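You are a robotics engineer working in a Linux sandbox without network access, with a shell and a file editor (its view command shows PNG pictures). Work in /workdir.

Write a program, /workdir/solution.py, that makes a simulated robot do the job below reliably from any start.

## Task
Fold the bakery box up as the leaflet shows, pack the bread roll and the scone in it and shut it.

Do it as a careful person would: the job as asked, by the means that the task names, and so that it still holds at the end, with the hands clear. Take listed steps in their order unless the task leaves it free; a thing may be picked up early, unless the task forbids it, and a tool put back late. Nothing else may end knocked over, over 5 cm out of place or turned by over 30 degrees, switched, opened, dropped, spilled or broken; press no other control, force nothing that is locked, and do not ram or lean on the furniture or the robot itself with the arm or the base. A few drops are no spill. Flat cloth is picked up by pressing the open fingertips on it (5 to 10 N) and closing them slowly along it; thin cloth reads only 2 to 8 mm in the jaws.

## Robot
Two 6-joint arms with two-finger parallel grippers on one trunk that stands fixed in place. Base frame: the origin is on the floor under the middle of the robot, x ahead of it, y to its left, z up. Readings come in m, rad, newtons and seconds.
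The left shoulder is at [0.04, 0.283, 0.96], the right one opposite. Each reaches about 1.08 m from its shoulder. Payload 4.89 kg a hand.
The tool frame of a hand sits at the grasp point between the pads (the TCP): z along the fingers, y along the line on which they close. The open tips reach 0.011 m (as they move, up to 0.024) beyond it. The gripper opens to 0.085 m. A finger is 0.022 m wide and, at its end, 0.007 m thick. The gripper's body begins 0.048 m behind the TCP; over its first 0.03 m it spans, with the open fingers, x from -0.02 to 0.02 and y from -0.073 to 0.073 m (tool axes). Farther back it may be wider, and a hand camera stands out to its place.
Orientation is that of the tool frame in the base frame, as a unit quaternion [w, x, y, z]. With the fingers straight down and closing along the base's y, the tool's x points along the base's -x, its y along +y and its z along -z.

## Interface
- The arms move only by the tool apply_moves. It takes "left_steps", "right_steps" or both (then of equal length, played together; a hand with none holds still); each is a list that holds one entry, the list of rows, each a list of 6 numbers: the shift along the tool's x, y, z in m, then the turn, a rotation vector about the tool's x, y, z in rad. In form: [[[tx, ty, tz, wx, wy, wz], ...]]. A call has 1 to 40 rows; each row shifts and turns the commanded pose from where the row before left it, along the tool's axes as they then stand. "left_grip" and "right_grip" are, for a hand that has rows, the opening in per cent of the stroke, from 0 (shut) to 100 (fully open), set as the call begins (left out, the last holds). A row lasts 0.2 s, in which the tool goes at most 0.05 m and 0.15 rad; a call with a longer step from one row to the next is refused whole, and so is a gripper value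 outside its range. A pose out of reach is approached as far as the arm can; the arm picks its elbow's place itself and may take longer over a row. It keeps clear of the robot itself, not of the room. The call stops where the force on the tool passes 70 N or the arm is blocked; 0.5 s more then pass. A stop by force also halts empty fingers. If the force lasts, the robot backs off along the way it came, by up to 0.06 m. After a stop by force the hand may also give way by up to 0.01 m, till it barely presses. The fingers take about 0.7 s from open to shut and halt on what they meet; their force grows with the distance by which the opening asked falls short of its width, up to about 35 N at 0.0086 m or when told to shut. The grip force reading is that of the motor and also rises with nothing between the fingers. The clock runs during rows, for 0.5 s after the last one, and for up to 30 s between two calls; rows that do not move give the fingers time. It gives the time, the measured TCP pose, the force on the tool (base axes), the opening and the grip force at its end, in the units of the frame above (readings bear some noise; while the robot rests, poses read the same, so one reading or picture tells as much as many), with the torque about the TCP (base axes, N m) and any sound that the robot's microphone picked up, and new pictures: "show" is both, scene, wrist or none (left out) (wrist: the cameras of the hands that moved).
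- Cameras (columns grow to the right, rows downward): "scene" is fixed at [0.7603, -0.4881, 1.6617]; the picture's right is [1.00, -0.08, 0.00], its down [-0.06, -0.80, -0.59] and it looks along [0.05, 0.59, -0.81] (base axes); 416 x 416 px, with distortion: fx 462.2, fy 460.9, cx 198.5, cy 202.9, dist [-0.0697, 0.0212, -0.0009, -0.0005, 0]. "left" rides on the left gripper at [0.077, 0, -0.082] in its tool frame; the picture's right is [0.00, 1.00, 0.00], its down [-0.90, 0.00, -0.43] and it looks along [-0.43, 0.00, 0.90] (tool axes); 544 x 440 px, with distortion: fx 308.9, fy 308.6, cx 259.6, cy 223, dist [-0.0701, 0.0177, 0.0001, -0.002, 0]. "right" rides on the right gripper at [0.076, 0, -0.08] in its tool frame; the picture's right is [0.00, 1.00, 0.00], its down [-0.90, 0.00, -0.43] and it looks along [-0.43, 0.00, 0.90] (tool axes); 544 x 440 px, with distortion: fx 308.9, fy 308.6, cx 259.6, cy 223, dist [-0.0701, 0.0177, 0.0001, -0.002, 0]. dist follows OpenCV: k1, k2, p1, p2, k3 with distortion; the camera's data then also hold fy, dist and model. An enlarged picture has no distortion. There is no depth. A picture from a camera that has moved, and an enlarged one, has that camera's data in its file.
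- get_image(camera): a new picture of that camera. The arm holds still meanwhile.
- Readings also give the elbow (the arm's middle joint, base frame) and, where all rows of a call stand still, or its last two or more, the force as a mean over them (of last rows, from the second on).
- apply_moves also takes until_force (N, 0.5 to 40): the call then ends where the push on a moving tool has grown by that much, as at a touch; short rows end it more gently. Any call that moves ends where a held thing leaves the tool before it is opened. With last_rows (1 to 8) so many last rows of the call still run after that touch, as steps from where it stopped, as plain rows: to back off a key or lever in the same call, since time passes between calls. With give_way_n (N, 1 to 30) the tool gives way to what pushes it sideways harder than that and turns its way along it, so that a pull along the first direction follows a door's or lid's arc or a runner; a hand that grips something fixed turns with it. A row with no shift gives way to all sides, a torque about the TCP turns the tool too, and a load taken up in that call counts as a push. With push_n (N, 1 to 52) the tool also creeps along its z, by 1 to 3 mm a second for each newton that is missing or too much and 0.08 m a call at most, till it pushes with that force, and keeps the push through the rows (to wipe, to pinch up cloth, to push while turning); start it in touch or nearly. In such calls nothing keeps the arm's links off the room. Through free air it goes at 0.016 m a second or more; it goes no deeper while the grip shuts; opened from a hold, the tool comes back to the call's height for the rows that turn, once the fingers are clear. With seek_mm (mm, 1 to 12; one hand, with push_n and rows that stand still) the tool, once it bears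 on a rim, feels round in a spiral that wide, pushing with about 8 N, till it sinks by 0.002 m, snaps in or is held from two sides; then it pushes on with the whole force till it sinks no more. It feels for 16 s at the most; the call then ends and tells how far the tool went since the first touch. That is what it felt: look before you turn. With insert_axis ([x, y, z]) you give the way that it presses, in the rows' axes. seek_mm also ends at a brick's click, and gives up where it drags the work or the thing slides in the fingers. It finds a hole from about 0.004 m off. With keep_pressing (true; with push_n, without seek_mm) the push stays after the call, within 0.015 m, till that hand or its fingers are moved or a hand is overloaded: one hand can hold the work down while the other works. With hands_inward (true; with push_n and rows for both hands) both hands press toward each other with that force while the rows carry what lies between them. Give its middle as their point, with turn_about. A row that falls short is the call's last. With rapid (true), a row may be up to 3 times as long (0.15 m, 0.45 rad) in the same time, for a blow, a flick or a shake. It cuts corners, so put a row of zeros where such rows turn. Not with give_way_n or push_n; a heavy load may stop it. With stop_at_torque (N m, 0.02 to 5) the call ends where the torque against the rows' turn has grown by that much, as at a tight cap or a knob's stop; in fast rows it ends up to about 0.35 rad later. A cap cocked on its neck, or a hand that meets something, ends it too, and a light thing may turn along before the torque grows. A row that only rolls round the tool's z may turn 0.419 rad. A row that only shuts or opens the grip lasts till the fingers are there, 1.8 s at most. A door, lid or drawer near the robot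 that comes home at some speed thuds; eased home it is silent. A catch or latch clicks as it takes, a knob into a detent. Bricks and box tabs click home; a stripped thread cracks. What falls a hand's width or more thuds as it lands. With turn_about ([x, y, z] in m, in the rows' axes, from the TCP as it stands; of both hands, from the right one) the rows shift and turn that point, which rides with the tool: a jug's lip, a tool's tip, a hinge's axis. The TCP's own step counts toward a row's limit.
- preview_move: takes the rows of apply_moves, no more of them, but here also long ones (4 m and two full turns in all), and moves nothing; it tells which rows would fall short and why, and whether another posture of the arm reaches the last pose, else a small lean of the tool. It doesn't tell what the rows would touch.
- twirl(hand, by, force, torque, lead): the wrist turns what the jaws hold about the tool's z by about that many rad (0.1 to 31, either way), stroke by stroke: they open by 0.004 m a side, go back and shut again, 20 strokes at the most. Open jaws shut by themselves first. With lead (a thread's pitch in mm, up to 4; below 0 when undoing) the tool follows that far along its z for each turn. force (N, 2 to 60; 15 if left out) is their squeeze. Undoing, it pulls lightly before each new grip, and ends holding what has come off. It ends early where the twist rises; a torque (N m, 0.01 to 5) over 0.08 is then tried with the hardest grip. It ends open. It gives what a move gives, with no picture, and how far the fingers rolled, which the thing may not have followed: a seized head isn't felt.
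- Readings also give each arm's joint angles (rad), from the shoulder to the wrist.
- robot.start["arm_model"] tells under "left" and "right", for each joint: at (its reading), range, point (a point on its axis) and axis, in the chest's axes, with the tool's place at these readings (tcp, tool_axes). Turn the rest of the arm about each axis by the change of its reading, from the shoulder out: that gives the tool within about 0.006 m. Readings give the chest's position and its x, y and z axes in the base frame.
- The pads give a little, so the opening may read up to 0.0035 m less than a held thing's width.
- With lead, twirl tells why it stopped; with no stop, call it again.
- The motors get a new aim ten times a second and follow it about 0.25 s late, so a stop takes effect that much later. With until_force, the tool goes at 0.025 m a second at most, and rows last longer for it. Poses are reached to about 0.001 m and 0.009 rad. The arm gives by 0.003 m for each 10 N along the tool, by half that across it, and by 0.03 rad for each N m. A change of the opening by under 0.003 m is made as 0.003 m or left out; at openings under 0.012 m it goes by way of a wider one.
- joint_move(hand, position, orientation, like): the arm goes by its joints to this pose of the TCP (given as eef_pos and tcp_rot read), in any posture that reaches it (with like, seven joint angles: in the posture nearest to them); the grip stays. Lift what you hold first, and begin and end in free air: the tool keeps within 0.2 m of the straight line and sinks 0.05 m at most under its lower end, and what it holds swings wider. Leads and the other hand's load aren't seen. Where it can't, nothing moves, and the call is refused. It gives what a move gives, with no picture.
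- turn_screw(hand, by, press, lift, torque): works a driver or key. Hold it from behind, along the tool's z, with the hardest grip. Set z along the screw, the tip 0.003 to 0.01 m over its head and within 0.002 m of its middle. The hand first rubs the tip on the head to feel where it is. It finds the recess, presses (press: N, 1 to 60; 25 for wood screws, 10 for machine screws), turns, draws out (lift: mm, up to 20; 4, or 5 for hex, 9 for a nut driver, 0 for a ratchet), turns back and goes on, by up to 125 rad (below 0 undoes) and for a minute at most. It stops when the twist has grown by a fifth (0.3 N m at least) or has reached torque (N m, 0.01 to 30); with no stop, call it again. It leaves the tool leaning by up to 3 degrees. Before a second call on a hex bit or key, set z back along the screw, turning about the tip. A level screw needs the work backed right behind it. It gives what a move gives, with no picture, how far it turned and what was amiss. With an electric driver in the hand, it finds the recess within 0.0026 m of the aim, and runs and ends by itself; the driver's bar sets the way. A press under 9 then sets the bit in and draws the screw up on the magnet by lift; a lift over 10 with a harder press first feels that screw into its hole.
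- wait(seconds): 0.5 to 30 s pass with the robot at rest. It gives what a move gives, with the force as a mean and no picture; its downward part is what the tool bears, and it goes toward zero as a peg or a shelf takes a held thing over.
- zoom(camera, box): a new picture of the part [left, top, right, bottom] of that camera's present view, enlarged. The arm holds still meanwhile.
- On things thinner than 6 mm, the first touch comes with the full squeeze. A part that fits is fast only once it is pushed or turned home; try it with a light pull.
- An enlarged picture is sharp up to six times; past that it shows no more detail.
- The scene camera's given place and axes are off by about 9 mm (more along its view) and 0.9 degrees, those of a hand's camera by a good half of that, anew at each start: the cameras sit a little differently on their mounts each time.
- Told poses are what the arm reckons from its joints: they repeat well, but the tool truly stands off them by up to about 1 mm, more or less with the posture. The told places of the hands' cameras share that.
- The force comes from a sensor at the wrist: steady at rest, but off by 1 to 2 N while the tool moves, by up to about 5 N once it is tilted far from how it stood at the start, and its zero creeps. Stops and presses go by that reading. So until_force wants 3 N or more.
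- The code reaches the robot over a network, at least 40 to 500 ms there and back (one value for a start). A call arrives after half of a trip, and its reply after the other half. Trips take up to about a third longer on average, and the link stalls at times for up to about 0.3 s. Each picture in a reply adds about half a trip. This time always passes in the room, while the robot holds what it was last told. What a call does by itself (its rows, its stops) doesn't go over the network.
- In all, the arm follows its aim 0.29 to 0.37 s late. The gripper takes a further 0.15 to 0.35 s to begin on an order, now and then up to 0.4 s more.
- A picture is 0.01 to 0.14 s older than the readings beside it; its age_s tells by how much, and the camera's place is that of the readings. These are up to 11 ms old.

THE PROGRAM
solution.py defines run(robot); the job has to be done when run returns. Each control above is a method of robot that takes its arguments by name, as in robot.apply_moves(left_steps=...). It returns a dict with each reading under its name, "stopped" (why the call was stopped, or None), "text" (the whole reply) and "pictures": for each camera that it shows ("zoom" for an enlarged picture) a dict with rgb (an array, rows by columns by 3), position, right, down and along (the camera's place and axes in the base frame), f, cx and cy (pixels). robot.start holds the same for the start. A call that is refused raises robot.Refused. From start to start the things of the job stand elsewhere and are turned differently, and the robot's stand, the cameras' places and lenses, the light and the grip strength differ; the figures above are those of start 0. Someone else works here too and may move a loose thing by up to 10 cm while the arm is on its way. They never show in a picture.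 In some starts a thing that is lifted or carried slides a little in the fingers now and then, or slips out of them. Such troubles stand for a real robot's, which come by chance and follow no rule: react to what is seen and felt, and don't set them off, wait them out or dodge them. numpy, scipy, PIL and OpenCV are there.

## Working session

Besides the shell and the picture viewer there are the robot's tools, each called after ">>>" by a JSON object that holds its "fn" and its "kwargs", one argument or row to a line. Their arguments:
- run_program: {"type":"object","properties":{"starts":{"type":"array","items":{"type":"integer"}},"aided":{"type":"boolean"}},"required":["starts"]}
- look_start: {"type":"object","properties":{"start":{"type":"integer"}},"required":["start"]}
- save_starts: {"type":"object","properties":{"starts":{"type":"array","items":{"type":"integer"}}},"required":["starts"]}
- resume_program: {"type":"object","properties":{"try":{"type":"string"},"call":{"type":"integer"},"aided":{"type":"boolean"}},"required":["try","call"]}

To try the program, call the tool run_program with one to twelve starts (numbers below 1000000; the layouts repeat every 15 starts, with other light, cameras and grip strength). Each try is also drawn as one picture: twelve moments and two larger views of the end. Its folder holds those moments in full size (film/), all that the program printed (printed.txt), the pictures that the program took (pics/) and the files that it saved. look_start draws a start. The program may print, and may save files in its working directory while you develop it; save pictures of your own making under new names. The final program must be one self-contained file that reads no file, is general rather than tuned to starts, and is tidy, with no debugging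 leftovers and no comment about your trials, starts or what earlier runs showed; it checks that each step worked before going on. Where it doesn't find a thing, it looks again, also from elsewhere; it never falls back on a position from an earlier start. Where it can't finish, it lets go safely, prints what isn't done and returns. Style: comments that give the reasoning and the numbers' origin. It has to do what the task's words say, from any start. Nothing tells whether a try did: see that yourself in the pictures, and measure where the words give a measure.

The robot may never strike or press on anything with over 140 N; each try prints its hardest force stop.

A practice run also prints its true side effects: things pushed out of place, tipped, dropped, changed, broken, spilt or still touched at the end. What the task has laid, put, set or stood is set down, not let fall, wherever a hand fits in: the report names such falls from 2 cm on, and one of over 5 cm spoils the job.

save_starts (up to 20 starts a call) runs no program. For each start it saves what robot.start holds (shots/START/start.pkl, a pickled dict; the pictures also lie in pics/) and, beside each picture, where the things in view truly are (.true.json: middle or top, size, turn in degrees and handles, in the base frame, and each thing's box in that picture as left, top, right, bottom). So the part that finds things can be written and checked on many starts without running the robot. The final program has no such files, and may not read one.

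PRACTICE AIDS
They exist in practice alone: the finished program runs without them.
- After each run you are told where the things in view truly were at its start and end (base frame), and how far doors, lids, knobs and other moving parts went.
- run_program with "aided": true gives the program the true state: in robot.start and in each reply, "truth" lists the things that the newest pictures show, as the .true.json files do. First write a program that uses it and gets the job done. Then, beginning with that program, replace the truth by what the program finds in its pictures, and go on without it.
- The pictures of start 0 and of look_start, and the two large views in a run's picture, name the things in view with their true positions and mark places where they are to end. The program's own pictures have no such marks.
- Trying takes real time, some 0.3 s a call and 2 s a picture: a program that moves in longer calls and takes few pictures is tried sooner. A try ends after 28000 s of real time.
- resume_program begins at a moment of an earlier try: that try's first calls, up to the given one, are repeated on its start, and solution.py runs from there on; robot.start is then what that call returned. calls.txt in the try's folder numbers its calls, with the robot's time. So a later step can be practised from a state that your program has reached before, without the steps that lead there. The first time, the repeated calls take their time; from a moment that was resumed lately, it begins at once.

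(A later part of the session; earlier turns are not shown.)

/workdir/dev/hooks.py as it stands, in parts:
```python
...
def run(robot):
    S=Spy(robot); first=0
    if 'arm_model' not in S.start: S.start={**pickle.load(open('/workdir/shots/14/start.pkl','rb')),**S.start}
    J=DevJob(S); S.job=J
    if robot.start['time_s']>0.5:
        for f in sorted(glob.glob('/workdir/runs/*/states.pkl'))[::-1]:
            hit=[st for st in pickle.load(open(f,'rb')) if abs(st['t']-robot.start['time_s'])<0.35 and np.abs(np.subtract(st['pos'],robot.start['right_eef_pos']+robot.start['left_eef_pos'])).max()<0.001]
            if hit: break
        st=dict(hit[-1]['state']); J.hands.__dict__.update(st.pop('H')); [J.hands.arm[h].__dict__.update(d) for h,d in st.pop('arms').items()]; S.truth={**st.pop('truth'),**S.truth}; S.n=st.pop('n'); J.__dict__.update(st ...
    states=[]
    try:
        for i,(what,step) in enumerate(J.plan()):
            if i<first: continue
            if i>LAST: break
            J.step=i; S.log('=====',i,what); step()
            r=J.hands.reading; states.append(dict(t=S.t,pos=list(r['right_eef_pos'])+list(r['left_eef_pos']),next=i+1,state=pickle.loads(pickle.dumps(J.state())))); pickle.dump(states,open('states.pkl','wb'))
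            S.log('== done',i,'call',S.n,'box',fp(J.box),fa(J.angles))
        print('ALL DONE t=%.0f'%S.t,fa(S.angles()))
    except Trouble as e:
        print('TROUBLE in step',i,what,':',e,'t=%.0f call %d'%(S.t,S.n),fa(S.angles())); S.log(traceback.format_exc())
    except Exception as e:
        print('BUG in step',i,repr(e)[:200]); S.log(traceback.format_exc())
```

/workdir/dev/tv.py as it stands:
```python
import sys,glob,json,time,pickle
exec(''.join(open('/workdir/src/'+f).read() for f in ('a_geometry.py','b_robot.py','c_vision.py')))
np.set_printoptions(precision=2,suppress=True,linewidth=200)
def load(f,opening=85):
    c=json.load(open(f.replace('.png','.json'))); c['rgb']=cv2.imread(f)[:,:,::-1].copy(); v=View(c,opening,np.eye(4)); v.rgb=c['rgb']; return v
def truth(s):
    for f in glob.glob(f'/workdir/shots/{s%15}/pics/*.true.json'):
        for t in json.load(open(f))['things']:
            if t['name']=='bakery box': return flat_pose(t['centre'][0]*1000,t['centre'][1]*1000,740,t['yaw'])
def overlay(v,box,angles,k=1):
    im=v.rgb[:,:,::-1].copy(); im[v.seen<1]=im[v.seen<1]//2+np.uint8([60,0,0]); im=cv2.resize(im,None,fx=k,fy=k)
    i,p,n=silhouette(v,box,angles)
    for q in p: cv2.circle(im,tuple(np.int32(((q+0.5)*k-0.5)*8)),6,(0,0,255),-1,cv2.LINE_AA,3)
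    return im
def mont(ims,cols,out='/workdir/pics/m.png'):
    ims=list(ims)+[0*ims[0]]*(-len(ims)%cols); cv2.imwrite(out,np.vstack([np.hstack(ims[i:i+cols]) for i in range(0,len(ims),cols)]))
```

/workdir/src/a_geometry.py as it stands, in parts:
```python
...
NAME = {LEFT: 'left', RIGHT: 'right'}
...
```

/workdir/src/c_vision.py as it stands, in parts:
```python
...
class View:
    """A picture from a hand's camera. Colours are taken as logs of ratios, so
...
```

```bash
cd /workdir; grep -v '^ *File\|^Trace' runs/037_start14/trace.txt | sed -n '20,125p' | sed -e 's/ w85.[0-9]\/0.[0-9]//' | cut -c1-175
```

```text
  # pastries [[ 676. -278.  769.]
 [ 682. -374.  769.]] walls [(array([ 0.01280239,  0.99991805, -0.        ]), np.float64(598.4318972738467)), (array([-0.01280239, -0.99991805,  0.        ]), np.float64(571.5
== done 0 call 16 box (548.7 10.8 739.4 y-83.6) 
===== 1 draw the blank to the table's edge
17 31  set_up:240>bring_to:232>drag:194 R[0 10 136] F[0.8 -0.4 0.0] w76.4/0.0 | 
18 32  set_up:240>bring_to:232>drag:194 R[-0 9 92] F[-0.2 -0.4 0.6] w76.4/0.0 | 
19 34  drag:196>feel_table:216>feel_down:208 R[-0 9 26] F[-0.3 0.2 0.2] w76.4/0.0 | 
20 37  drag:196>feel_table:216>feel_down:210 R[-1 10 3] F[-0.4 -0.6 1.2] w76.4/0.7 |  STOP stopped in row 12 (right hand): the force on the tool changed by as much as was aske
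21 39  drag:196>feel_table:216>feel_down:212 R[-0 10 3] F[0.1 -0.6 2.3] w76.4/0.5 | 
22 40  set_up:240>bring_to:232>drag:198 R[1 10 7] F[-0.6 0.2 0.3] w76.4/0.1 |  (-3.5 -11.4 -0.4 y0.6)
23 42  set_up:240>bring_to:232>drag:199 R[0 9 1] F[0.0 -3.3 12.0] w77.5/4.6 | 
24 46  set_up:240>bring_to:232>drag:200 R[-13 -98 -1] F[1.1 3.3 8.8] w78.8/3.0 |  (-17.8 -112.4 -0.4 y-6.4)
25 47  set_up:240>bring_to:232>drag:202 R[-0 10 15] F[0.1 -0.9 -0.2] w76.0/0.0 |  (-3.8 -2.8 0.6 y0.7) STOP stopped in row 2 (right hand): the held thing left the tool; the co
26 48  set_up:240>bring_to:232>drag:202 L[-339 26 239] F[0.5 0.2 0.0] R[-0 10 15] F[-0.3 -0.6 -0.3] w76.0/0.0 | 
27 50  check:138>look_at_box:40>look:33 R[0 10 205] F[0.7 0.0 0.1] w76.0/0.1 | 
28 52  check:138>look_at_box:40>look:33 R[-0 43 232] F[-0.3 -0.5 -0.5] w84.8/0.1 | 
29 54  check:138>look_at_box:40>look:34 R[-0 43 232] F[-0.4 -0.4 -0.6] w84.8/0.1 | 
30 54 PIC look_at_box:40>look:35>picture:25 | 
  # locate n=112 box err (-3.0 2.6 -0.6 y-0.1) edge err 12.8 z0.4 y-0.73
31 57  calibrate:122>look_at_box:38>park:48 R[340 3 238] F[-0.9 -0.0 -0.2] w84.8/0.1 |  (3.0 -2.6 0.6 y0.1)
32 60  calibrate:122>look_at_box:40>look:33 L[18 78 290] F[-0.4 0.5 0.2] | 
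33 62  calibrate:122>look_at_box:40>look:34 L[18 78 290] F[-0.9 0.4 0.1] | 
34 62 PIC look_at_box:40>look:35>picture:25 | 
35 67  calibrate:122>look_at_box:40>look:33 L[-18 79 290] F[1.0 -0.3 0.2] | 
36 69  calibrate:122>look_at_box:40>look:34 L[-18 79 290] F[0.8 -0.3 0.2] | 
37 69 PIC look_at_box:40>look:35>picture:25 | 
38 72  calibrate:122>look_at_box:40>look:33 L[-0 97 221] F[0.1 0.2 0.7] | 
39 74  calibrate:122>look_at_box:40>look:34 L[-0 96 220] F[-0.0 0.0 0.7] | 
40 74 PIC look_at_box:40>look:35>picture:25 | 
41 77  calibrate:122>look_at_box:38>park:48 L[-340 2 238] F[0.8 0.4 -0.3] | 
42 80  calibrate:122>look_at_box:40>look:33 R[18 78 291] F[0.2 0.2 -0.3] w84.8/0.2 | 
43 82  calibrate:122>look_at_box:40>look:34 R[18 78 291] F[0.4 0.0 -0.1] w84.8/0.1 | 
44 82 PIC look_at_box:40>look:35>picture:25 | 
45 87  calibrate:122>look_at_box:40>look:33 R[-17 78 290] F[0.8 0.4 -0.8] w84.8/0.0 | 
46 89  calibrate:122>look_at_box:40>look:34 R[-17 78 290] F[0.8 0.3 -0.7] w84.8/0.1 | 
47 89 PIC look_at_box:40>look:35>picture:25 | 
48 92  calibrate:122>look_at_box:40>look:33 R[-0 96 221] F[-0.4 0.1 -0.9] w84.8/0.0 | 
49 94  calibrate:122>look_at_box:40>look:34 R[0 96 221] F[-0.1 -0.3 -0.6] w84.8/0.1 | 
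50 94 PIC look_at_box:40>look:35>picture:25 | 
  # locate n=122 box err (-3.4 2.2 -0.6 y-0.1) edge err 12.8 z0.4 y-0.73
  # calibrate box err (-0.3 0.6 -0.6 y-0.0) edge err 1.1 z-0.6 y-0.17
  # mounts [(array([-0.8, -6.8, -5.6]), array([ 0.44,  0.32, -0.3 ])), (array([-1.2, -0.7,  1.3]), array([ 0.11, -0.16, -0.15]))]
51 97  set_up:243>bring_to:232>drag:194 R[0 9 135] F[-0.4 -0.0 0.2] w76.0/0.0 |  (0.3 -0.6 0.6 y0.0)
52 98  set_up:243>bring_to:232>drag:194 R[0 10 91] F[0.1 0.0 0.3] w76.0/0.1 | 
53 100  set_up:243>bring_to:232>drag:198 R[1 10 7] F[-0.4 -0.0 0.0] w76.0/0.1 | 
54 102  set_up:243>bring_to:232>drag:199 R[0 10 2] F[1.3 -3.9 16.3] w78.0/7.4 | 
55 104  set_up:243>bring_to:232>drag:200 R[3 3 2] F[-1.3 6.1 14.3] w78.0/6.3 |  (1.3 -6.6 0.6 y0.0)
56 105  set_up:243>bring_to:232>drag:202 R[0 9 11] F[-0.2 -0.1 -0.5] w66.5/0.1 |  (-1.8 0.9 0.6 y0.2) STOP stopped in row 2 (right hand): the held thing left the tool; the com
57 106  set_up:243>bring_to:232>drag:202 L[-346 13 239] F[0.5 0.1 -0.4] R[0 10 16] F[0.5 0.1 -0.3] w76.0/0.0 | 
58 108  check:138>look_at_box:40>look:33 R[1 10 206] F[0.1 -0.4 -1.0] w76.0/0.1 | 
59 110  check:138>look_at_box:40>look:33 R[0 43 232] F[0.0 -0.6 -0.4] w84.8/0.1 | 
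60 112  check:138>look_at_box:40>look:34 R[0 43 232] F[-0.0 -0.7 -0.3] w84.8/0.0 | 
61 112 PIC look_at_box:40>look:35>picture:25 | 
  # locate n=128 box err (-0.5 0.9 -0.6 y-0.5) edge err 1.1 z-0.6 y-0.17
== done 1 call 61 box (427.9 14.5 739.4 y-90.5) 
===== 2 fold the back wall up
62 116  fold_back:354>back_wall:263>press:254 R[9 -10 93] F[-0.3 -0.0 0.5] w61.9/0.1 |  (0.5 -0.9 0.6 y0.5)
63 117  fold_back:354>back_wall:263>press:254 R[9 -10 25] F[-0.6 -0.2 0.4] w61.9/0.1 | 
64 119  fold_back:354>back_wall:263>press:255 R[9 -10 6] F[-0.2 -1.5 12.6] w63.6/3.0 | 
65 122  fold_back:354>back_wall:264 L[-123 132 115] F[-0.5 -1.7 0.7] w0.0/13.8 R[9 -10 6] F[-0.2 -1.0 12.2] w63.6/3.3 | 
66 125  fold_back:354>back_wall:265 R[9 -19 15] F[-1.5 -10.5 12.9] w64.3/6.5 |  (0.6 -8.9 0.6 y0.5)t42
67 128  fold_back:354>back_wall:266 L[-45 70 68] F[-0.2 -1.3 -0.1] w0.0/13.9 R[9 -19 15] F[-1.8 -11.1 12.2] w64.0/5.9 | B3 lw2
68 132  fold_back:354>back_wall:268 L[-45 77 37] F[-0.2 0.2 0.2] w0.0/13.8 R[9 -9 5] F[1.2 -1.2 18.3] w64.3/6.2 | B70 (0.5 -0.9 0.6 y0.5)
69 134  fold_back:354>back_wall:272>swing:250 L[-45 68 41] F[0.5 0.6 -0.3] w0.0/14.4 R[9 -9 5] F[1.0 -0.4 18.2] w64.0/5.3 | B82
70 139 wait fold_back:354>back_wall:273 R[9 -9 5] F[0.9 -0.6 18.3] w64.0/5.5 | B82
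71 141  fold_back:354>back_wall:274>swing:250 L[-45 84 28] F[-0.3 -1.5 0.2] w0.0/13.7 R[9 -9 5] F[0.7 -0.4 18.1] w64.3/6.3 | B55
72 143  fold_back:354>back_wall:275 L[-45 97 11] F[-0.3 -2.2 0.8] w0.0/13.5 R[9 -9 5] F[1.0 -0.2 17.9] w64.3/6.4 | B42
73 144  fold_back:354>back_wall:276 R[9 -10 35] F[-1.2 -0.3 0.0] w61.2/0.1 | B42 STOP stopped in row 1 (right hand): the held thing left the tool; the commanded pose is now th
74 145  fold_back:354>back_wall:276 L[-45 97 11] F[-0.4 -2.2 0.5] w0.0/14.1 R[10 -10 35] F[-1.0 -0.2 0.1] w61.2/0.0 | B42 (0.5 -1.9 0.6 y0.5)
75 149  fold_back:354>back_wall:277>press:254 R[0 4 29] F[-0.4 -0.5 1.6] w67.9/0.0 | B42
76 152  fold_back:354>back_wall:277>press:255 R[-1 5 10] F[2.2 2.0 24.3] w69.6/5.5 | B42 (0.5 -2.9 0.6 y0.5)
77 155  fold_back:354>back_wall:278>swing:250 L[-45 63 43] F[-0.5 0.5 -0.5] w0.0/14.3 R[-1 5 10] F[2.2 1.9 24.3] w69.6/6.2 | B87
78 158  fold_back:354>back_wall:278>swing:250 L[-46 20 29] F[-0.2 7.9 5.5] w0.0/14.1 R[-1 4 10] F[2.0 -0.0 24.0] w70.1/6.0 | B145 lbe-13 lid-33 rbe-13 (0.5 -2.9 0.6 y1.5)
79 171 wait fold_back:354>back_wall:279 L[-45 19 29] F[-1.1 6.2 4.5] w0.0/13.6 R[-1 4 10] F[1.0 -1.3 24.0] w70.1/6.1 | B146 lbe-18 lid-34 rbe-18
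80 174  fold_back:354>back_wall:280>swing:250 L[-45 69 41] F[0.1 -2.0 0.8] w0.0/13.5 R[-1 4 10] F[0.9 -1.1 24.3] w70.1/6.5 | B83 lbe-7 lid-16 rbe-7
81 176  fold_back:354>back_wall:282 L[-145 79 81] F[0.0 -1.4 0.3] w0.0/13.7 R[-1 4 10] F[1.4 -1.2 24.4] w70.1/6.3 | B83 lbe-7 lid-16 rbe-7
82 177  fold_back:354>back_wall:283 R[1 5 24] F[-0.3 -0.1 1.1] w67.2/0.0 | B83 lbe-7 lid-16 rbe-7 STOP stopped in row 1 (right hand): the held thing left the tool; the command
83 178  fold_back:354>back_wall:283 L[-145 79 81] F[0.0 -1.3 0.4] w0.0/13.9 R[0 5 24] F[-0.2 0.3 0.9] w67.2/0.0 | B83 lbe-7 lid-16 rbe-7
84 179  check:138>look_at_box:38>park:48 L[-145 80 206] F[0.1 -1.8 0.1] w0.0/14.5 | B83 lbe-7 lid-16 rbe-7
85 182  check:138>look_at_box:38>park:48 L[-339 9 239] F[0.1 0.4 0.1] | B83 lbe-7 lid-16 rbe-7
86 184  check:138>look_at_box:40>look:33 R[0 4 208] F[-0.3 -0.1 0.7] w67.2/0.1 | B83 lbe-7 lid-16 rbe-7
87 186  check:138>look_at_box:40>look:33 R[-0 43 232] F[-0.1 -0.6 0.0] | B83 lbe-7 lid-16 rbe-7
88 188  check:138>look_at_box:40>look:34 R[-0 43 233] F[-0.1 -0.5 0.1] | B83 lbe-7 lid-16 rbe-7
89 188 PIC look_at_box:40>look:35>picture:25 | B83 lbe-7 lid-16 rbe-7
  # locate n=71 box err (-0.2 -1.7 -0.6 y0.3) edge err 1.1 z-0.6 y-0.17
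== done 2 call 89 box (425.0 14.0 739.4 y-89.0) B83 lid-16
===== 3 fold the front wall up
90 192  fold_front:358>front_wall:289 R[99 -122 98] F[-0.3 0.3 1.0] w0.0/19.1 | B83 lbe-7 lid-16 rbe-7 ~lbe (0.0 0.0 0.6 y0.0)
91 195  fold_front:358>front_wall:290>press:254 L[-41 20 90] F[-0.2 0.6 -0.2] w50.4/0.1 | B83 lbe-7 lid-16 rbe-7 ~rbe
92 196  fold_front:358>front_wall:290>press:254 L[-42 21 24] F[-0.2 0.2 0.1] w50.4/0.1 | B83 lbe-7 lid-16 rbe-7
93 199  fold_front:358>front_wall:290>press:255 L[-41 21 4] F[-1.3 -3.3 21.4] w51.6/5.5 | B83 lbe-7 lid-16 rbe-7
94 201  fold_front:358>front_wall:291 L[-41 21 4] F[-2.0 -2.7 22.6] w52.0/6.5 R[40 -96 -39] F[1.1 -4.1 0.8] w0.0/19.5 | B83 lbe-7 lid-16 rbe-7
95 203  fold_front:358>front_wall:292 L[-41 22 4] F[-2.2 -2.5 22.7] w52.0/6.6 R[40 -91 -12] F[0.3 -1.5 -1.4] w0.0/19.6 | B83 F27 lbe-7 lid-16 rbe-7 ~rbe
96 209  fold_front:358>front_wall:293>swing:250 L[-41 22 4] F[-2.0 -2.1 22.5] w52.0/5.8 R[47 -20 30] F[-2.7 -5.2 5.2] w0.0/19.1 | B83 F146 lbe-7 lfe-16 lid-16 rbe-7 rfe-16 (0.
97 222 wait fold_front:358>front_wall:294 L[-41 22 4] F[-1.5 -1.3 22.5] w51.6/5.8 R[48 -20 30] F[-2.4 -4.0 3.8] w0.0/19.3 | B83 F146 lbe-7 lfe-20 lid-16 rbe-7 rfe-20
98 226  fold_front:358>front_wall:295>swing:250 L[-41 22 4] F[-1.1 -0.6 22.5] w51.6/5.8 R[43 -77 35] F[-0.2 0.1 1.3] w0.0/19.2 | B83 F87 lbe-7 lfe-8 lid-16 rbe-7 rfe-8 ~rbe
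99 228  fold_front:358>front_wall:297 L[-41 22 4] F[-1.2 -1.0 22.9] w51.6/6.3 R[122 -93 115] F[-1.0 -0.2 0.4] w0.0/19.7 | B83 F87 lbe-7 lfe-8 lid-16 rbe-7 rfe-8
100 229  check:138>look_at_box:38>park:48 L[-41 22 4] F[-1.4 -0.7 22.6] w51.6/5.6 R[123 -92 199] F[-0.1 -0.3 0.5] w0.0/20.0 | B83 F87 lbe-7 lfe-8 lid-16 rbe-7 rfe-8
101 232  check:138>look_at_box:38>park:48 L[-41 22 4] F[-1.1 -0.4 22.2] w51.6/5.8 R[340 9 239] F[-0.2 -0.3 -0.5] w84.8/0.2 | B83 F87 lbe-7 lfe-8 lid-16 rbe-7 rfe-8
102 234  check:138>look_at_box:40>look:33 L[-42 21 89] F[0.2 0.2 -0.6] w52.0/1.7 | B83 F87 lbe-7 lfe-8 lid-16 rbe-7 rfe-8 ~rfe STOP stopped in row 3 (left hand): the held thin
103 236  check:138>look_at_box:40>look:33 L[-42 21 199] F[-0.3 0.4 -0.5] w49.6/0.1 R[340 9 238] F[-0.1 -0.4 -0.1] w84.8/0.1 | B83 F87 lbe-7 lfe-8 lid-16 rbe-7 rfe-8
104 237  check:138>look_at_box:40>look:33 L[-0 43 232] F[-0.6 0.1 0.3] | B83 F87 lbe-7 lfe-8 lid-16 rbe-7 rfe-8
105 239  check:138>look_at_box:40>look:34 L[-0 43 233] F[-0.6 -0.1 0.4] | B83 F87 lbe-7 lfe-8 lid-16 rbe-7 rfe-8
106 239 PIC look_at_box:40>look:35>picture:25 | B83 F87 lbe-7 lfe-8 lid-16 rbe-7 rfe-8
  # locate n=71 box err (0.7 -2.3 -0.6 y0.5) edge err 1.1 z-0.6 y-0.17
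== done 3 call 106 box (426.0 14.0 739.4 y-89.0) B83 F82 lid-16
```

```bash
cd /workdir; cat > tools/tr.py <<'E'
"""tr.py RUN FROM TO [all]: compact trace"""
import sys,re,glob
d=glob.glob('/workdir/runs/'+sys.argv[1].replace('/','_start'))[0]; a,b=int(sys.argv[2]),int(sys.argv[3]); prev={}; n=0; pf={}
for l in open(d+'/trace.txt'):
    l=l.rstrip(); m=re.match(r'(\d+) (\d+) (\S*) (\S*)(.*)',l)
    if not m:
        if a<=n<=b and (l.startswith('=====') or l.startswith('  #')): print(l[:200])
        continue
    n=int(m[1]); head,_,tail=m[5].partition(' | '); head,_,t2=head.partition(' STOP '); tail,_,stop=tail.partition(' STOP '); stop=stop or t2
    ang=dict(re.findall(r'(?<![~\w.(])([FB]|lid|flap|[lr](?:fe|be|[otiw]))(-?\d+)',re.sub(r'\(.*?\)','',tail)))
    ch=' '.join(k+ang.get(k,'.') for k in sorted({*ang,*prev}) if ang.get(k)!=prev.get(k)); prev=ang
    box=''.join(re.findall(r'\(-?[\d.]+ .*?\)(?:t\d+)?',tail)); box=re.sub(r'\((\S+) (\S+) \S+ (\S+)\)',r'(\1 \2 \3)',box)
    ps=' '.join(re.findall(r'-?\d+ -?\d+ \d+;',tail)); heard=' '.join(re.findall(r'!!.*',l))[:20]
    hs=''
    for h,p,F,w,f in re.findall(r'([LR])\[(.*?)\] F\[(.*?)\] w([\d.]+)/([\d.]+)',head):
        F=[round(float(x)) for x in F.split()]; p_=[int(x) for x in p.split()]
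        same=h in pf and max(abs(x-y) for x,y in zip(pf[h][0],p_))<2 and max(abs(x-y) for x,y in zip(pf[h][1],F))<3 and abs(pf[h][2]-float(w))<1.5
        if not same: hs+=' %s[%s]'%(h,p)+(' F%s'%','.join(map(str,F)) if max(map(abs,F))>1 else '')+(' w%s/%s'%(w,f) if h not in pf or abs(pf[h][2]-float(w))>1.5 else ''); pf[h]=(p_,F,float(w))
    tag='>'.join(m[4].split('>')[-2:]); quiet=re.search(r'park|look',m[4]) and not (ch or box or stop or ps)
    if a<=n<=b and (not quiet or len(sys.argv)>4):
        print(n,m[3],tag+hs,'|',ch,box,ps,heard,('STOP '+('let go' if 'left the tool' in stop else 'touch' if 'as much' in stop else stop[:90])) if stop else '')
E
python3 tools/tr.py 037/14 106 210
```

```text
  # locate n=71 box err (0.7 -2.3 -0.6 y0.5) edge err 1.1 z-0.6 y-0.17
===== 4 fold one side's ears in
107  hold_side:300>press:254 L[-78 6 87] w30.4/0.0 |  (0.0 0.0 y0.0)   
108  hold_side:300>press:254 L[-78 6 23] |     
109  hold_side:300>press:255 L[-77 6 2] F-1,-2,21 w34.0/4.3 | B82    
110  fold_ears:363>ear:305 R[147 64 101] w0.0/18.9 |     
111  fold_ears:363>ear:305 L[-77 6 2] F0,-1,21 w31.6/3.6 R[147 64 69] |     
112  fold_ears:363>ear:306 R[108 65 14] | B85 rbe9    
113  ear:307>swing:250 R[58 29 19] | B76 rbe147 (-0.0 -1.0 y0.0)   
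114 wait fold_ears:363>ear:308 |     
115  ear:309>swing:250 R[102 31 19] | B74 rbe86    
116  fold_ears:363>ear:311 R[141 16 74] |     
117  fold_ears:364>ear:305 R[141 17 101] |     
118  fold_ears:364>ear:305 R[129 -99 99] |     
119  fold_ears:364>ear:305 R[129 -98 77] |     
120  fold_ears:364>ear:306 R[108 -65 14] F0,-2,1 | rfe.    
121  ear:307>swing:250 R[58 -27 20] | F82 rfe149    
122 wait fold_ears:364>ear:308 | F81    
123  ear:309>swing:250 R[102 -31 19] | F80 rfe87    
124  fold_ears:364>ear:311 R[125 -49 83] |     
125  fold_ears:365 L[-79 5 80] w28.3/0.0 |  (-1.0 -1.0 y0.0)   STOP let go
126  fold_ears:365 L[-78 6 86] |     
  # locate n=44 box err (0.3 13.7 -0.6 y-2.1) edge err 1.1 z-0.6 y-0.17
===== 5 fold the other side's ears in
133  hold_side:300>press:254 R[78 6 87] w30.4/0.1 |  (0.0 0.0 y0.0)   
134  hold_side:300>press:254 R[78 6 22] |     
135  hold_side:300>press:255 R[77 7 3] F2,-2,24 w24.0/8.7 |  (1.0 -0.0 y0.0)   
136  fold_ears:363>ear:305 L[-147 64 101] w0.0/19.3 R[78 7 2] F0,-2,23 w31.6/3.9 |     
137  fold_ears:363>ear:305 L[-147 64 69] |     
138  fold_ears:363>ear:306 L[-108 64 15] R[78 7 2] F3,-2,23 | B31 lbe-2 (2.0 1.0 y-1.0)   
139  ear:307>swing:250 L[-57 29 20] | B43 lbe-4    
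140 wait fold_ears:363>ear:308 |     
141  ear:309>swing:250 L[-102 31 19] |     
142  fold_ears:363>ear:311 L[-141 17 74] |     
143  fold_ears:364>ear:305 L[-141 17 101] |     
144  fold_ears:364>ear:305 L[-129 -98 99] |     
145  fold_ears:364>ear:305 L[-129 -99 77] |     
146  fold_ears:364>ear:306 L[-108 -65 15] | lfe-5    
147  ear:307>swing:250 L[-58 -27 20] | F81 lfe153    
148 wait fold_ears:364>ear:308 |     
149  ear:309>swing:250 L[-102 -32 19] | F79 lfe.    
150  fold_ears:364>ear:311 L[-124 -49 83] |     
151  fold_ears:365 R[78 6 79] w28.8/0.0 | B44    STOP let go
152  fold_ears:365 R[78 6 86] |     
  # locate n=20 box err (2.1 19.9 -0.6 y-8.5) edge err 1.1 z-0.6 y-0.17
===== 6 set the walls square
159  hold_side:300>press:254 R[78 5 86] w30.4/0.0 |  (0.0 0.0 y0.0)   
160  hold_side:300>press:254 R[78 6 22] |     
161  hold_side:300>press:255 R[78 6 2] F0,-2,19 w32.9/3.1 |     
162  square_walls:371>straighten:320 L[-155 91 108] F0,-2,1 w0.0/19.6 |     
163  square_walls:371>straighten:320 L[-155 90 62] F0,-2,1 |     
164  square_walls:371>straighten:321 L[-45 81 32] F0,-2,1 | B29 lbe-2 (0.0 -1.0 y1.0)   
165  straighten:322>swing:250 L[-45 59 43] | B42 lbe-4    
166 wait square_walls:371>straighten:323 |     
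167  straighten:324>swing:250 L[-45 72 38] F-1,-2,1 | B39 lbe-3 lid-17    
168  square_walls:371>straighten:326 L[-155 91 62] F0,-2,0 | B42 lbe-4    
169  hold_side:300>press:254 L[-155 90 97] F0,-2,0 |     
170  hold_side:300>press:254 L[-78 6 87] w30.0/0.0 |     
171  hold_side:300>press:254 L[-78 5 22] |  (0.0 -1.0 y0.0)   
172  hold_side:300>press:255 L[-78 6 3] F-2,-3,25 w31.6/3.8 |     
173  square_walls:373 L[-78 6 3] F-1,0,3 w28.8/0.3 R[78 6 80] w29.3/0.1 |     STOP let go
174  square_walls:373 L[-77 6 3] F-2,-4,27 w30.7/3.9 R[78 5 86] |  (0.0 -1.0 y1.0)   
175  square_walls:374>straighten:320 R[79 5 96] |     
176  square_walls:374>straighten:320 R[62 -112 99] w0.0/19.3 |  (0.0 0.0 y1.0)   
177  square_walls:374>straighten:320 R[63 -113 80] |     
178  square_walls:374>straighten:321 R[42 -82 30] |     
179  straighten:322>swing:250 R[45 -59 44] | F91    
180 wait square_walls:374>straighten:323 |     
181  straighten:324>swing:250 R[43 -74 37] | F88    
182  square_walls:374>straighten:326 R[62 -112 80] |     
185  look_at_box:40>look:33 L[-78 6 87] w28.8/0.1 |     STOP let go
  # locate n=18 box err (3.4 22.3 -0.6 y-11.0) edge err 1.1 z-0.6 y-0.17
190  look_at_box:40>look:33 L[-50 -11 209] |  (0.0 0.0 y0.0)   
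===== 7 lock one side wall
194  hold_side:300>press:254 L[-78 6 86] w30.4/0.1 |     
195  hold_side:300>press:254 L[-78 6 22] |     
196  hold_side:300>press:255 L[-78 6 3] F-2,-2,26 |     
197  fold_side:379>side_wall:333 L[-77 7 1] F0,1,16 w44.9/4.4 R[216 -45 91] w0.0/19.7 |     
198  fold_side:379>side_wall:333 L[-77 7 2] F0,-1,24 w31.2/3.9 R[217 -45 -32] |     
199  fold_side:379>side_wall:334 R[187 -45 -32] |     
200  fold_side:379>side_wall:336 R[153 -1 53] | ri7 ro38 rt8    
201  fold_side:379>side_wall:337 R[164 -2 42] w47.5/0.1 | ri6 ro44 rt7    
202  fold_side:379>side_wall:341 R[59 -1 38] F-19,-4,27 w55.2/17.2 | B52 F71 rbe126 rfe140 ri69 ro111 rt10    
203  fold_side:379>side_wall:344 L[-75 7 2] F4,1,21 R[57 0 35] F-25,-2,27 w46.0/18.3 | B59 F68 rbe139 rfe147 ri70 ro119 (7.0 0.9 y0.0)   
204  fold_side:379>side_wall:344 R[58 1 34] F-25,-1,31 w40.0/19.2 | B65 F65 rbe147 rfe148 ri66 ro122 rt16 (12.0 1.8 y0.0)   
205  fold_side:379>side_wall:344 L[-74 7 3] F8,1,21 R[60 1 34] F-29,-4,35 | B67 F67 rbe150 rfe151 ri67 (13.0 1.8 y0.0)   
206  fold_side:379>side_wall:344 L[-74 7 3] F11,1,20 R[61 1 35] F-33,-6,37 | B68 F68 rbe151 rfe152 ri68    
```

```bash
cd /workdir; sed -n 1,172p dev/ops.py | grep -n -A22 'def ear' | cut -c1-220; python3 tools/tr.py 037/5 16 90 | cut -c1-150
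```

```text
65:def ears(b,s):
66-    n='lr'[s>0]; st={'F':85,'B':83}
67-    for e in ('be','fe'):
68-        P=lambda a,off=0:sweep(s,n+e,KE[e],a,st,off=off)
69-        b.go({s:shift(b.aim(s),z=max(0,110-b.aim(s)[2,3]))})
70-        out=P(0,12)@pose([0,0,-70])
71-        b.travel({s:shift(out,z=120-out[2,3])},grip={s:0}); b.go({s:[out,P(0,12),P(0)]})
72-        arc(b,s,P,0,152,tag=n+e); b.wait(5); arc(b,s,P,152,65); b.expect(**{n+e:88})
73-        b.go({s:P(65)@pose([0,0,-70])})
74-def hold_base(b,s):
75-    b.go({s:shift(b.aim(s),z=max(0,110-b.aim(s)[2,3]))})
76-    b.travel({s:pinC(s,90)},grip={s:28}); b.go({s:pinC(s,5)}); b.go({s:pinC(s,-9)},step=5,hold=1); b.rep('held',s)
77-def tilt_out(s,t,f=0): return lean(s,(np.sin(t*D),-np.tan(f*D),np.cos(t*D)))
78-def side_pose(s,ow,roll,r,y,t,w,f=0,off=0):
79-    n='lr'[s>0]; T=folded({n+'ow':ow,n+'wt':roll/2,n+'iw':roll/2})[n+'iw']
80-    return touch(T,(s*(139.5+r),y),tilt_out(s,t,f),w,off,sides=(s,))
81-def cup(s,roll,r,t,c=1.0):
82-    n='lr'[s>0]; T=folded({n+'ow':90,n+'wt':roll/2,n+'iw':roll/2})[n+'iw']
83-    Q=ap(T,[s*(139.5+r),0,-MID]); w=(81.45+c-s*Q[0])/np.cos(t*D)
84-    return tip(Q,tilt_out(s,t),w,at=(0,s*w/2,0)),w
85-def up(b,s,z=110): b.go({s:shift(b.aim(s),z=max(0,z-b.aim(s)[2,3]))})
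86-def repush(b,s):
87-    for n,K,a0,d in (('F',KF,62,(20,-30,50)),('B',KB,62,(110,10,30))):
16  bring_to:232>drag:194 R[0 9 136] w76.3/0.1 |     
17  bring_to:232>drag:194 R[-0 10 92] |     
18  feel_table:216>feel_down:208 R[-0 10 27] |     
19  feel_table:216>feel_down:210 R[0 10 -5] |     STOP touch
20  feel_table:216>feel_down:212 |     
21  bring_to:232>drag:198 R[-0 10 7] |  (3.4 0.9 y0.5)   
22  bring_to:232>drag:199 R[0 10 1] F-2,-1,11 w78.0/4.3 |     
23  bring_to:232>drag:200 R[-16 22 2] w76.3/0.3 |  (-9.5 8.7 y-3.5)   STOP let go
24  bring_to:232>drag:200 L[-163 328 242] R[-138 12 2] |  (-43.5 28.5 y-13.5)   
25  bring_to:232>drag:202 R[1 10 16] |  (-7.3 105.9 y71.4)   
  # locate n=19 box err (-78.7 37.6 7.3 y-41.6) edge err -0.4 z0.3 y-0.40
31  drag:193>park:48 L[-195 292 239] |  (0.0 0.0 y0.0)   
32  bring_to:232>drag:194 R[0 10 135] w75.9/0.1 |     
33  bring_to:232>drag:194 R[0 10 92] |     
34  bring_to:232>drag:198 R[0 10 7] |     
35  bring_to:232>drag:199 R[0 10 -5] |     
36  bring_to:232>drag:200 R[-89 -35 -6] F-2,4,11 w78.0/4.9 |  (-66.1 -59.8 y-41.0)   
37  bring_to:232>drag:202 R[-0 10 15] w75.6/0.0 |  (30.3 24.1 y30.4)   STOP let go
38  bring_to:232>drag:202 L[-347 13 246] |     
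  # locate n=85 box err (2.6 -0.2 0.3 y-0.8) edge err -1.1 z0.3 y-0.40
44  bring_to:232>drag:194 R[0 10 135] w76.3/0.0 |  (-2.6 0.2 y0.8)   
45  bring_to:232>drag:194 R[0 10 91] |     
46  bring_to:232>drag:198 R[0 10 7] |     
47  bring_to:232>drag:199 R[0 10 1] F0,-4,14 |     
48  bring_to:232>drag:200 R[-37 5 1] F0,0,2 w75.9/0.6 |  (-34.7 -8.2 y-8.2)   STOP let go
49  bring_to:232>drag:200 L[-377 90 239] R[-36 5 1] F-1,0,12 w78.4/5.2 |     
50  bring_to:232>drag:202 R[-0 10 14] w75.6/0.0 |  (6.5 -0.0 y21.4)   STOP let go
51  bring_to:232>drag:202 L[-339 -82 239] |     
  # locate n=90 box err (3.1 0.4 0.3 y-0.6) edge err -1.0 z0.3 y-0.40
56  bring_to:232>drag:194 R[0 9 136] w76.3/0.0 |  (-3.1 -0.4 y0.6)   
57  bring_to:232>drag:194 R[0 9 92] |     
58  bring_to:232>drag:198 R[-0 10 7] |     
59  bring_to:232>drag:199 R[-0 10 1] F-1,-4,13 w78.0/5.6 |     
60  bring_to:232>drag:200 R[-5 13 1] F1,2,12 |  (-6.6 -1.3 y-0.4)   
61  bring_to:232>drag:202 R[0 10 15] F0,-1,-2 w75.6/0.1 |  (3.5 -3.1 y20.4)   STOP let go
62  bring_to:232>drag:202 |     
  # locate n=94 box err (3.1 0.5 0.3 y-0.8) edge err -1.0 z0.3 y-0.40
67  bring_to:232>drag:194 R[-0 10 136] w76.3/0.1 |  (-3.1 -0.5 y0.8)   
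68  bring_to:232>drag:194 R[-0 10 92] |     
69  bring_to:232>drag:198 R[-0 10 7] |     
70  bring_to:232>drag:199 R[-1 10 1] F-1,-4,13 w78.0/5.5 |     
71  bring_to:232>drag:200 R[-1 15 1] F3,1,10 |     
72  bring_to:232>drag:202 R[-1 10 15] w75.6/0.2 |  (2.5 -5.1 y20.4)   STOP let go
73  bring_to:232>drag:202 |     
  # locate n=94 box err (2.9 0.5 0.3 y-1.1) edge err -0.9 z0.3 y-0.40
78  bring_to:232>drag:194 R[0 10 135] w76.3/0.1 |  (-2.9 -0.5 y1.1)   
79  bring_to:232>drag:194 R[-0 10 91] |     
80  bring_to:232>drag:198 R[0 10 7] |     
81  bring_to:232>drag:199 R[-0 10 1] F0,-4,13 w78.0/5.5 |     
82  bring_to:232>drag:200 R[0 14 1] F0,-4,11 |  (-3.9 3.0 y0.1)   
83  bring_to:232>drag:202 R[0 10 15] w75.6/0.1 |  (0.5 -2.1 y19.4)   STOP let go
84  bring_to:232>drag:202 |     
  # locate n=94 box err (2.8 0.3 0.3 y-0.7) edge err -0.9 z0.3 y-0.40
```

```bash
cd /workdir; grep -E '^(23|24|25) ' runs/037_start5/trace.txt | cut -c1-330; grep -n 'KE *=' -A3 dev/ops.py | cut -c1-260; python3 tools/tr.py 037/9 100 200 | grep -v '|     $' | cut -c1-130 | head -50
```

```text
23 45  set_up:240>bring_to:232>drag:200 R[-16 22 2] F[0.1 1.0 1.2] w76.3/0.3 |  (-9.5 8.7 -0.3 y-3.5) STOP stopped in row 5 (right hand): the held thing left the tool; the commanded pose is now the measured one
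24 53  set_up:240>bring_to:232>drag:200 L[-163 328 242] F[-0.1 -0.2 -0.1] w85.1/0.2 R[-138 12 2] F[0.1 0.2 0.0] w76.3/0.0 |  (-43.5 28.5 -0.3 y-13.5)
25 54  set_up:240>bring_to:232>drag:202 R[1 10 16] F[-1.3 0.6 -1.0] w76.3/0.1 |  (-7.3 105.9 -7.3 y71.4)
63:KE={'fe':[(0,108,-66,0.3,-0.28,0.91,0,-1,0),(160,108,-66,0.35,-0.2,0.91,0,-1,0)],
64-    'be':[(0,108,66,0.72,0.2,0.66,0,-1,0),(45,108,66,0.72,0.1,0.68,0,-1,0),(90,108,66,0.6,-0.15,0.78,0,-1,0),(160,108,66,0.42,-0.3,0.85,0,-1,0)]}
65-def ears(b,s):
66-    n='lr'[s>0]; st={'F':85,'B':83}
102  fold_front:358>front_wall:292 L[-42 21 1] F0,0,13 R[40 -91 -12] F0,-2,-1 | F28 (0.0 1.0 y0.0)   
103  front_wall:293>swing:250 R[48 -20 29] F-1,-4,4 | F142 lfe-8 rfe-8    
104 wait fold_front:358>front_wall:294 | lfe-9 rfe-9    
105  front_wall:295>swing:250 R[43 -78 35] | F84 lfe. rfe.    
109  look_at_box:40>look:33 L[-43 20 73] |     STOP let go
  # locate n=111 box err (-1.4 -0.1 3.2 y0.2) edge err 0.4 z3.2 y-0.12
===== 4 fold one side's ears in
114  hold_side:300>press:254 L[-78 6 86] w30.0/0.0 |  (0.0 0.0 y0.0)   
119  fold_ears:363>ear:306 R[108 64 15] | B86 rbe12    
120  ear:307>swing:250 R[57 29 20] | B72 rbe146 (-0.1 -2.0 y-1.0)   
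122  ear:309>swing:250 R[102 31 19] | B71 rbe85    
123  fold_ears:363>ear:311 R[140 17 75] |  (-0.0 -1.0 y-1.0)   
127  fold_ears:364>ear:306 R[107 -64 15] | rfe5 (-0.0 -1.0 y0.0)   
128  ear:307>swing:250 L[-81 7 -1] F-9,2,12 w32.0/5.8 R[62 -27 21] F13,-3,2 | F92 rfe94 (-22.0 0.8 y-2.0)t1   
129 wait fold_ears:364>ear:308 |  (-23.0 0.8 y-2.0)t1   
130  ear:309>swing:250 L[-80 7 -1] F-4,1,11 R[102 -32 20] | F85 rfe54 (-20.0 1.7 y-1.0)   
132  fold_ears:365 L[-79 6 72] |  (-19.0 1.7 y-1.0)   STOP let go
  # locate n=55 box err (-0.2 11.8 3.2 y2.8) edge err 0.4 z3.2 y-0.12
===== 5 fold the other side's ears in
140  hold_side:300>press:254 R[78 6 87] w30.4/0.0 |  (0.0 0.0 y0.0)   
145  fold_ears:363>ear:306 L[-108 64 14] | B35 lbe-3 (1.0 -0.0 y0.0)   
146  ear:307>swing:250 L[-58 29 20] | B43 lbe.    
154  ear:307>swing:250 L[-59 -28 21] | F77 lfe149 (1.0 1.0 y0.0)   
156  ear:309>swing:250 L[-102 -32 20] | lfe87    
  # locate n=21 box err (0.9 19.2 3.2 y-9.2) edge err 0.4 z3.2 y-0.12
===== 6 set the walls square
165  hold_side:300>press:254 R[79 6 87] w30.0/0.0 |  (0.0 0.0 y0.0)   
167  hold_side:300>press:255 R[79 6 -1] F2,-3,11 | B44    
170  square_walls:371>straighten:321 L[-45 81 33] | B31 (5.9 -4.1 y-1.0)   
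171  straighten:322>swing:250 L[-44 59 44] | B42    
173  straighten:324>swing:250 L[-45 72 39] |  (5.9 -3.1 y-1.0)   
184  straighten:322>swing:250 R[45 -59 43] F0,-3,0 | F92 (6.0 -1.1 y0.0)   
185 wait square_walls:374>straighten:323 | F91    
186  straighten:324>swing:250 R[43 -74 38] | F85    
190  look_at_box:40>look:33 L[-79 6 197] | B43 (6.0 -2.1 y0.0)   
  # locate n=24 box err (-1.4 45.5 3.2 y-0.6) edge err 0.4 z3.2 y-0.12
194  look_at_box:40>look:33 L[-50 -12 209] |  (0.0 0.0 y0.0)   
===== 7 lock one side wall
```

```bash
cd /workdir; cat >> dev/tv.py <<'E'
def shots(run):
    d=glob.glob('/workdir/runs/'+run.replace('/','_start'))[0]; S=pickle.load(open(d+'/shots.pkl','rb')); out=[]
    for s in S:
        s['file']=glob.glob(d+'/pics/%03d_%s.png'%(s['n'],NAME[s['hand']])) or glob.glob(d+'/pics/%03d_%s.png'%(s['n']-1,NAME[s['hand']])); s['run']=run
        out.append(s)
    return out
def view(s):
    f=s['file'][0]; c=json.load(open(f.replace('.png','.json'))); c['rgb']=cv2.imread(f)[:,:,::-1].copy(); v=View(c,s['opening'],s['mount']); v.rgb=c['rgb']; return v
E
ls runs/037_start14/pics | grep png | tr '\n' ' '; python3 - <<'E'
exec(open('/workdir/dev/tv.py').read())
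S=shots('037/14'); print([(s['n'],s['step'],len(s['file'])) for s in S])
S=[s for s in S if s['n']>55]
mont([overlay(view(s),s['true_box'],s['true_angles']) for s in S][:6],3)
E
```

```text
000_left.png 000_right.png 000_scene.png 005_left.png 010_right.png 015_left.png 020_right.png 038_right.png 043_left.png 047_left.png 051_left.png 056_right.png 060_right.png 064_right.png 078_right.png 113_right.png 134_left.png 164_right.png 193_left.png 227_left.png 231_left.png [(4, 0, 0), (8, 0, 0), (12, 0, 0), (16, 0, 0), (30, 1, 0), (34, 1, 0), (37, 1, 0), (40, 1, 0), (44, 1, 0), (47, 1, 0), (50, 1, 0), (61, 1, 1), (89, 2, 0), (106, 3, 0), (132, 4, 0), (158, 5, 0), (189, 6, 0), (193, 6, 1)]Traceback (most recent call last):
  File "<stdin>", line 4, in <module>
  File "<string>", line 24, in view
IndexError: list index out of range
```

```bash
cd /workdir; python3 - <<'E'
p='dev/tv.py'; s=open(p).read()
s=s[:s.index('def shots(run)')]+'''def shots(run):
    d=glob.glob('/workdir/runs/'+run.replace('/','_start'))[0]; S=pickle.load(open(d+'/shots.pkl','rb'))
    F=[f for f in sorted(glob.glob(d+'/pics/*.png'),key=lambda f:int(f.split('/')[-1].split('_')[0])) if '/000_' not in f and ('left' in f or 'right' in f)][-len(S):]
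    for s,f in zip(S,F): s['file']=f; s['run']=run; assert NAME[s['hand']] in f
    return S
def view(s):
    f=s['file']; c=json.load(open(f.replace('.png','.json'))); c['rgb']=cv2.imread(f)[:,:,::-1].copy(); v=View(c,s['opening'],s['mount']); v.rgb=c['rgb']; return v
'''
open(p,'w').write(s)
E
python3 - <<'E'
exec(open('/workdir/dev/tv.py').read())
S=[s for s in shots('037/14') if s['n']>55]
mont([overlay(view(s),s['true_box'],s['true_angles']) for s in [S[i] for i in (0,1,2,3,5,6)]],3)
E
```

```text
(no output)
```

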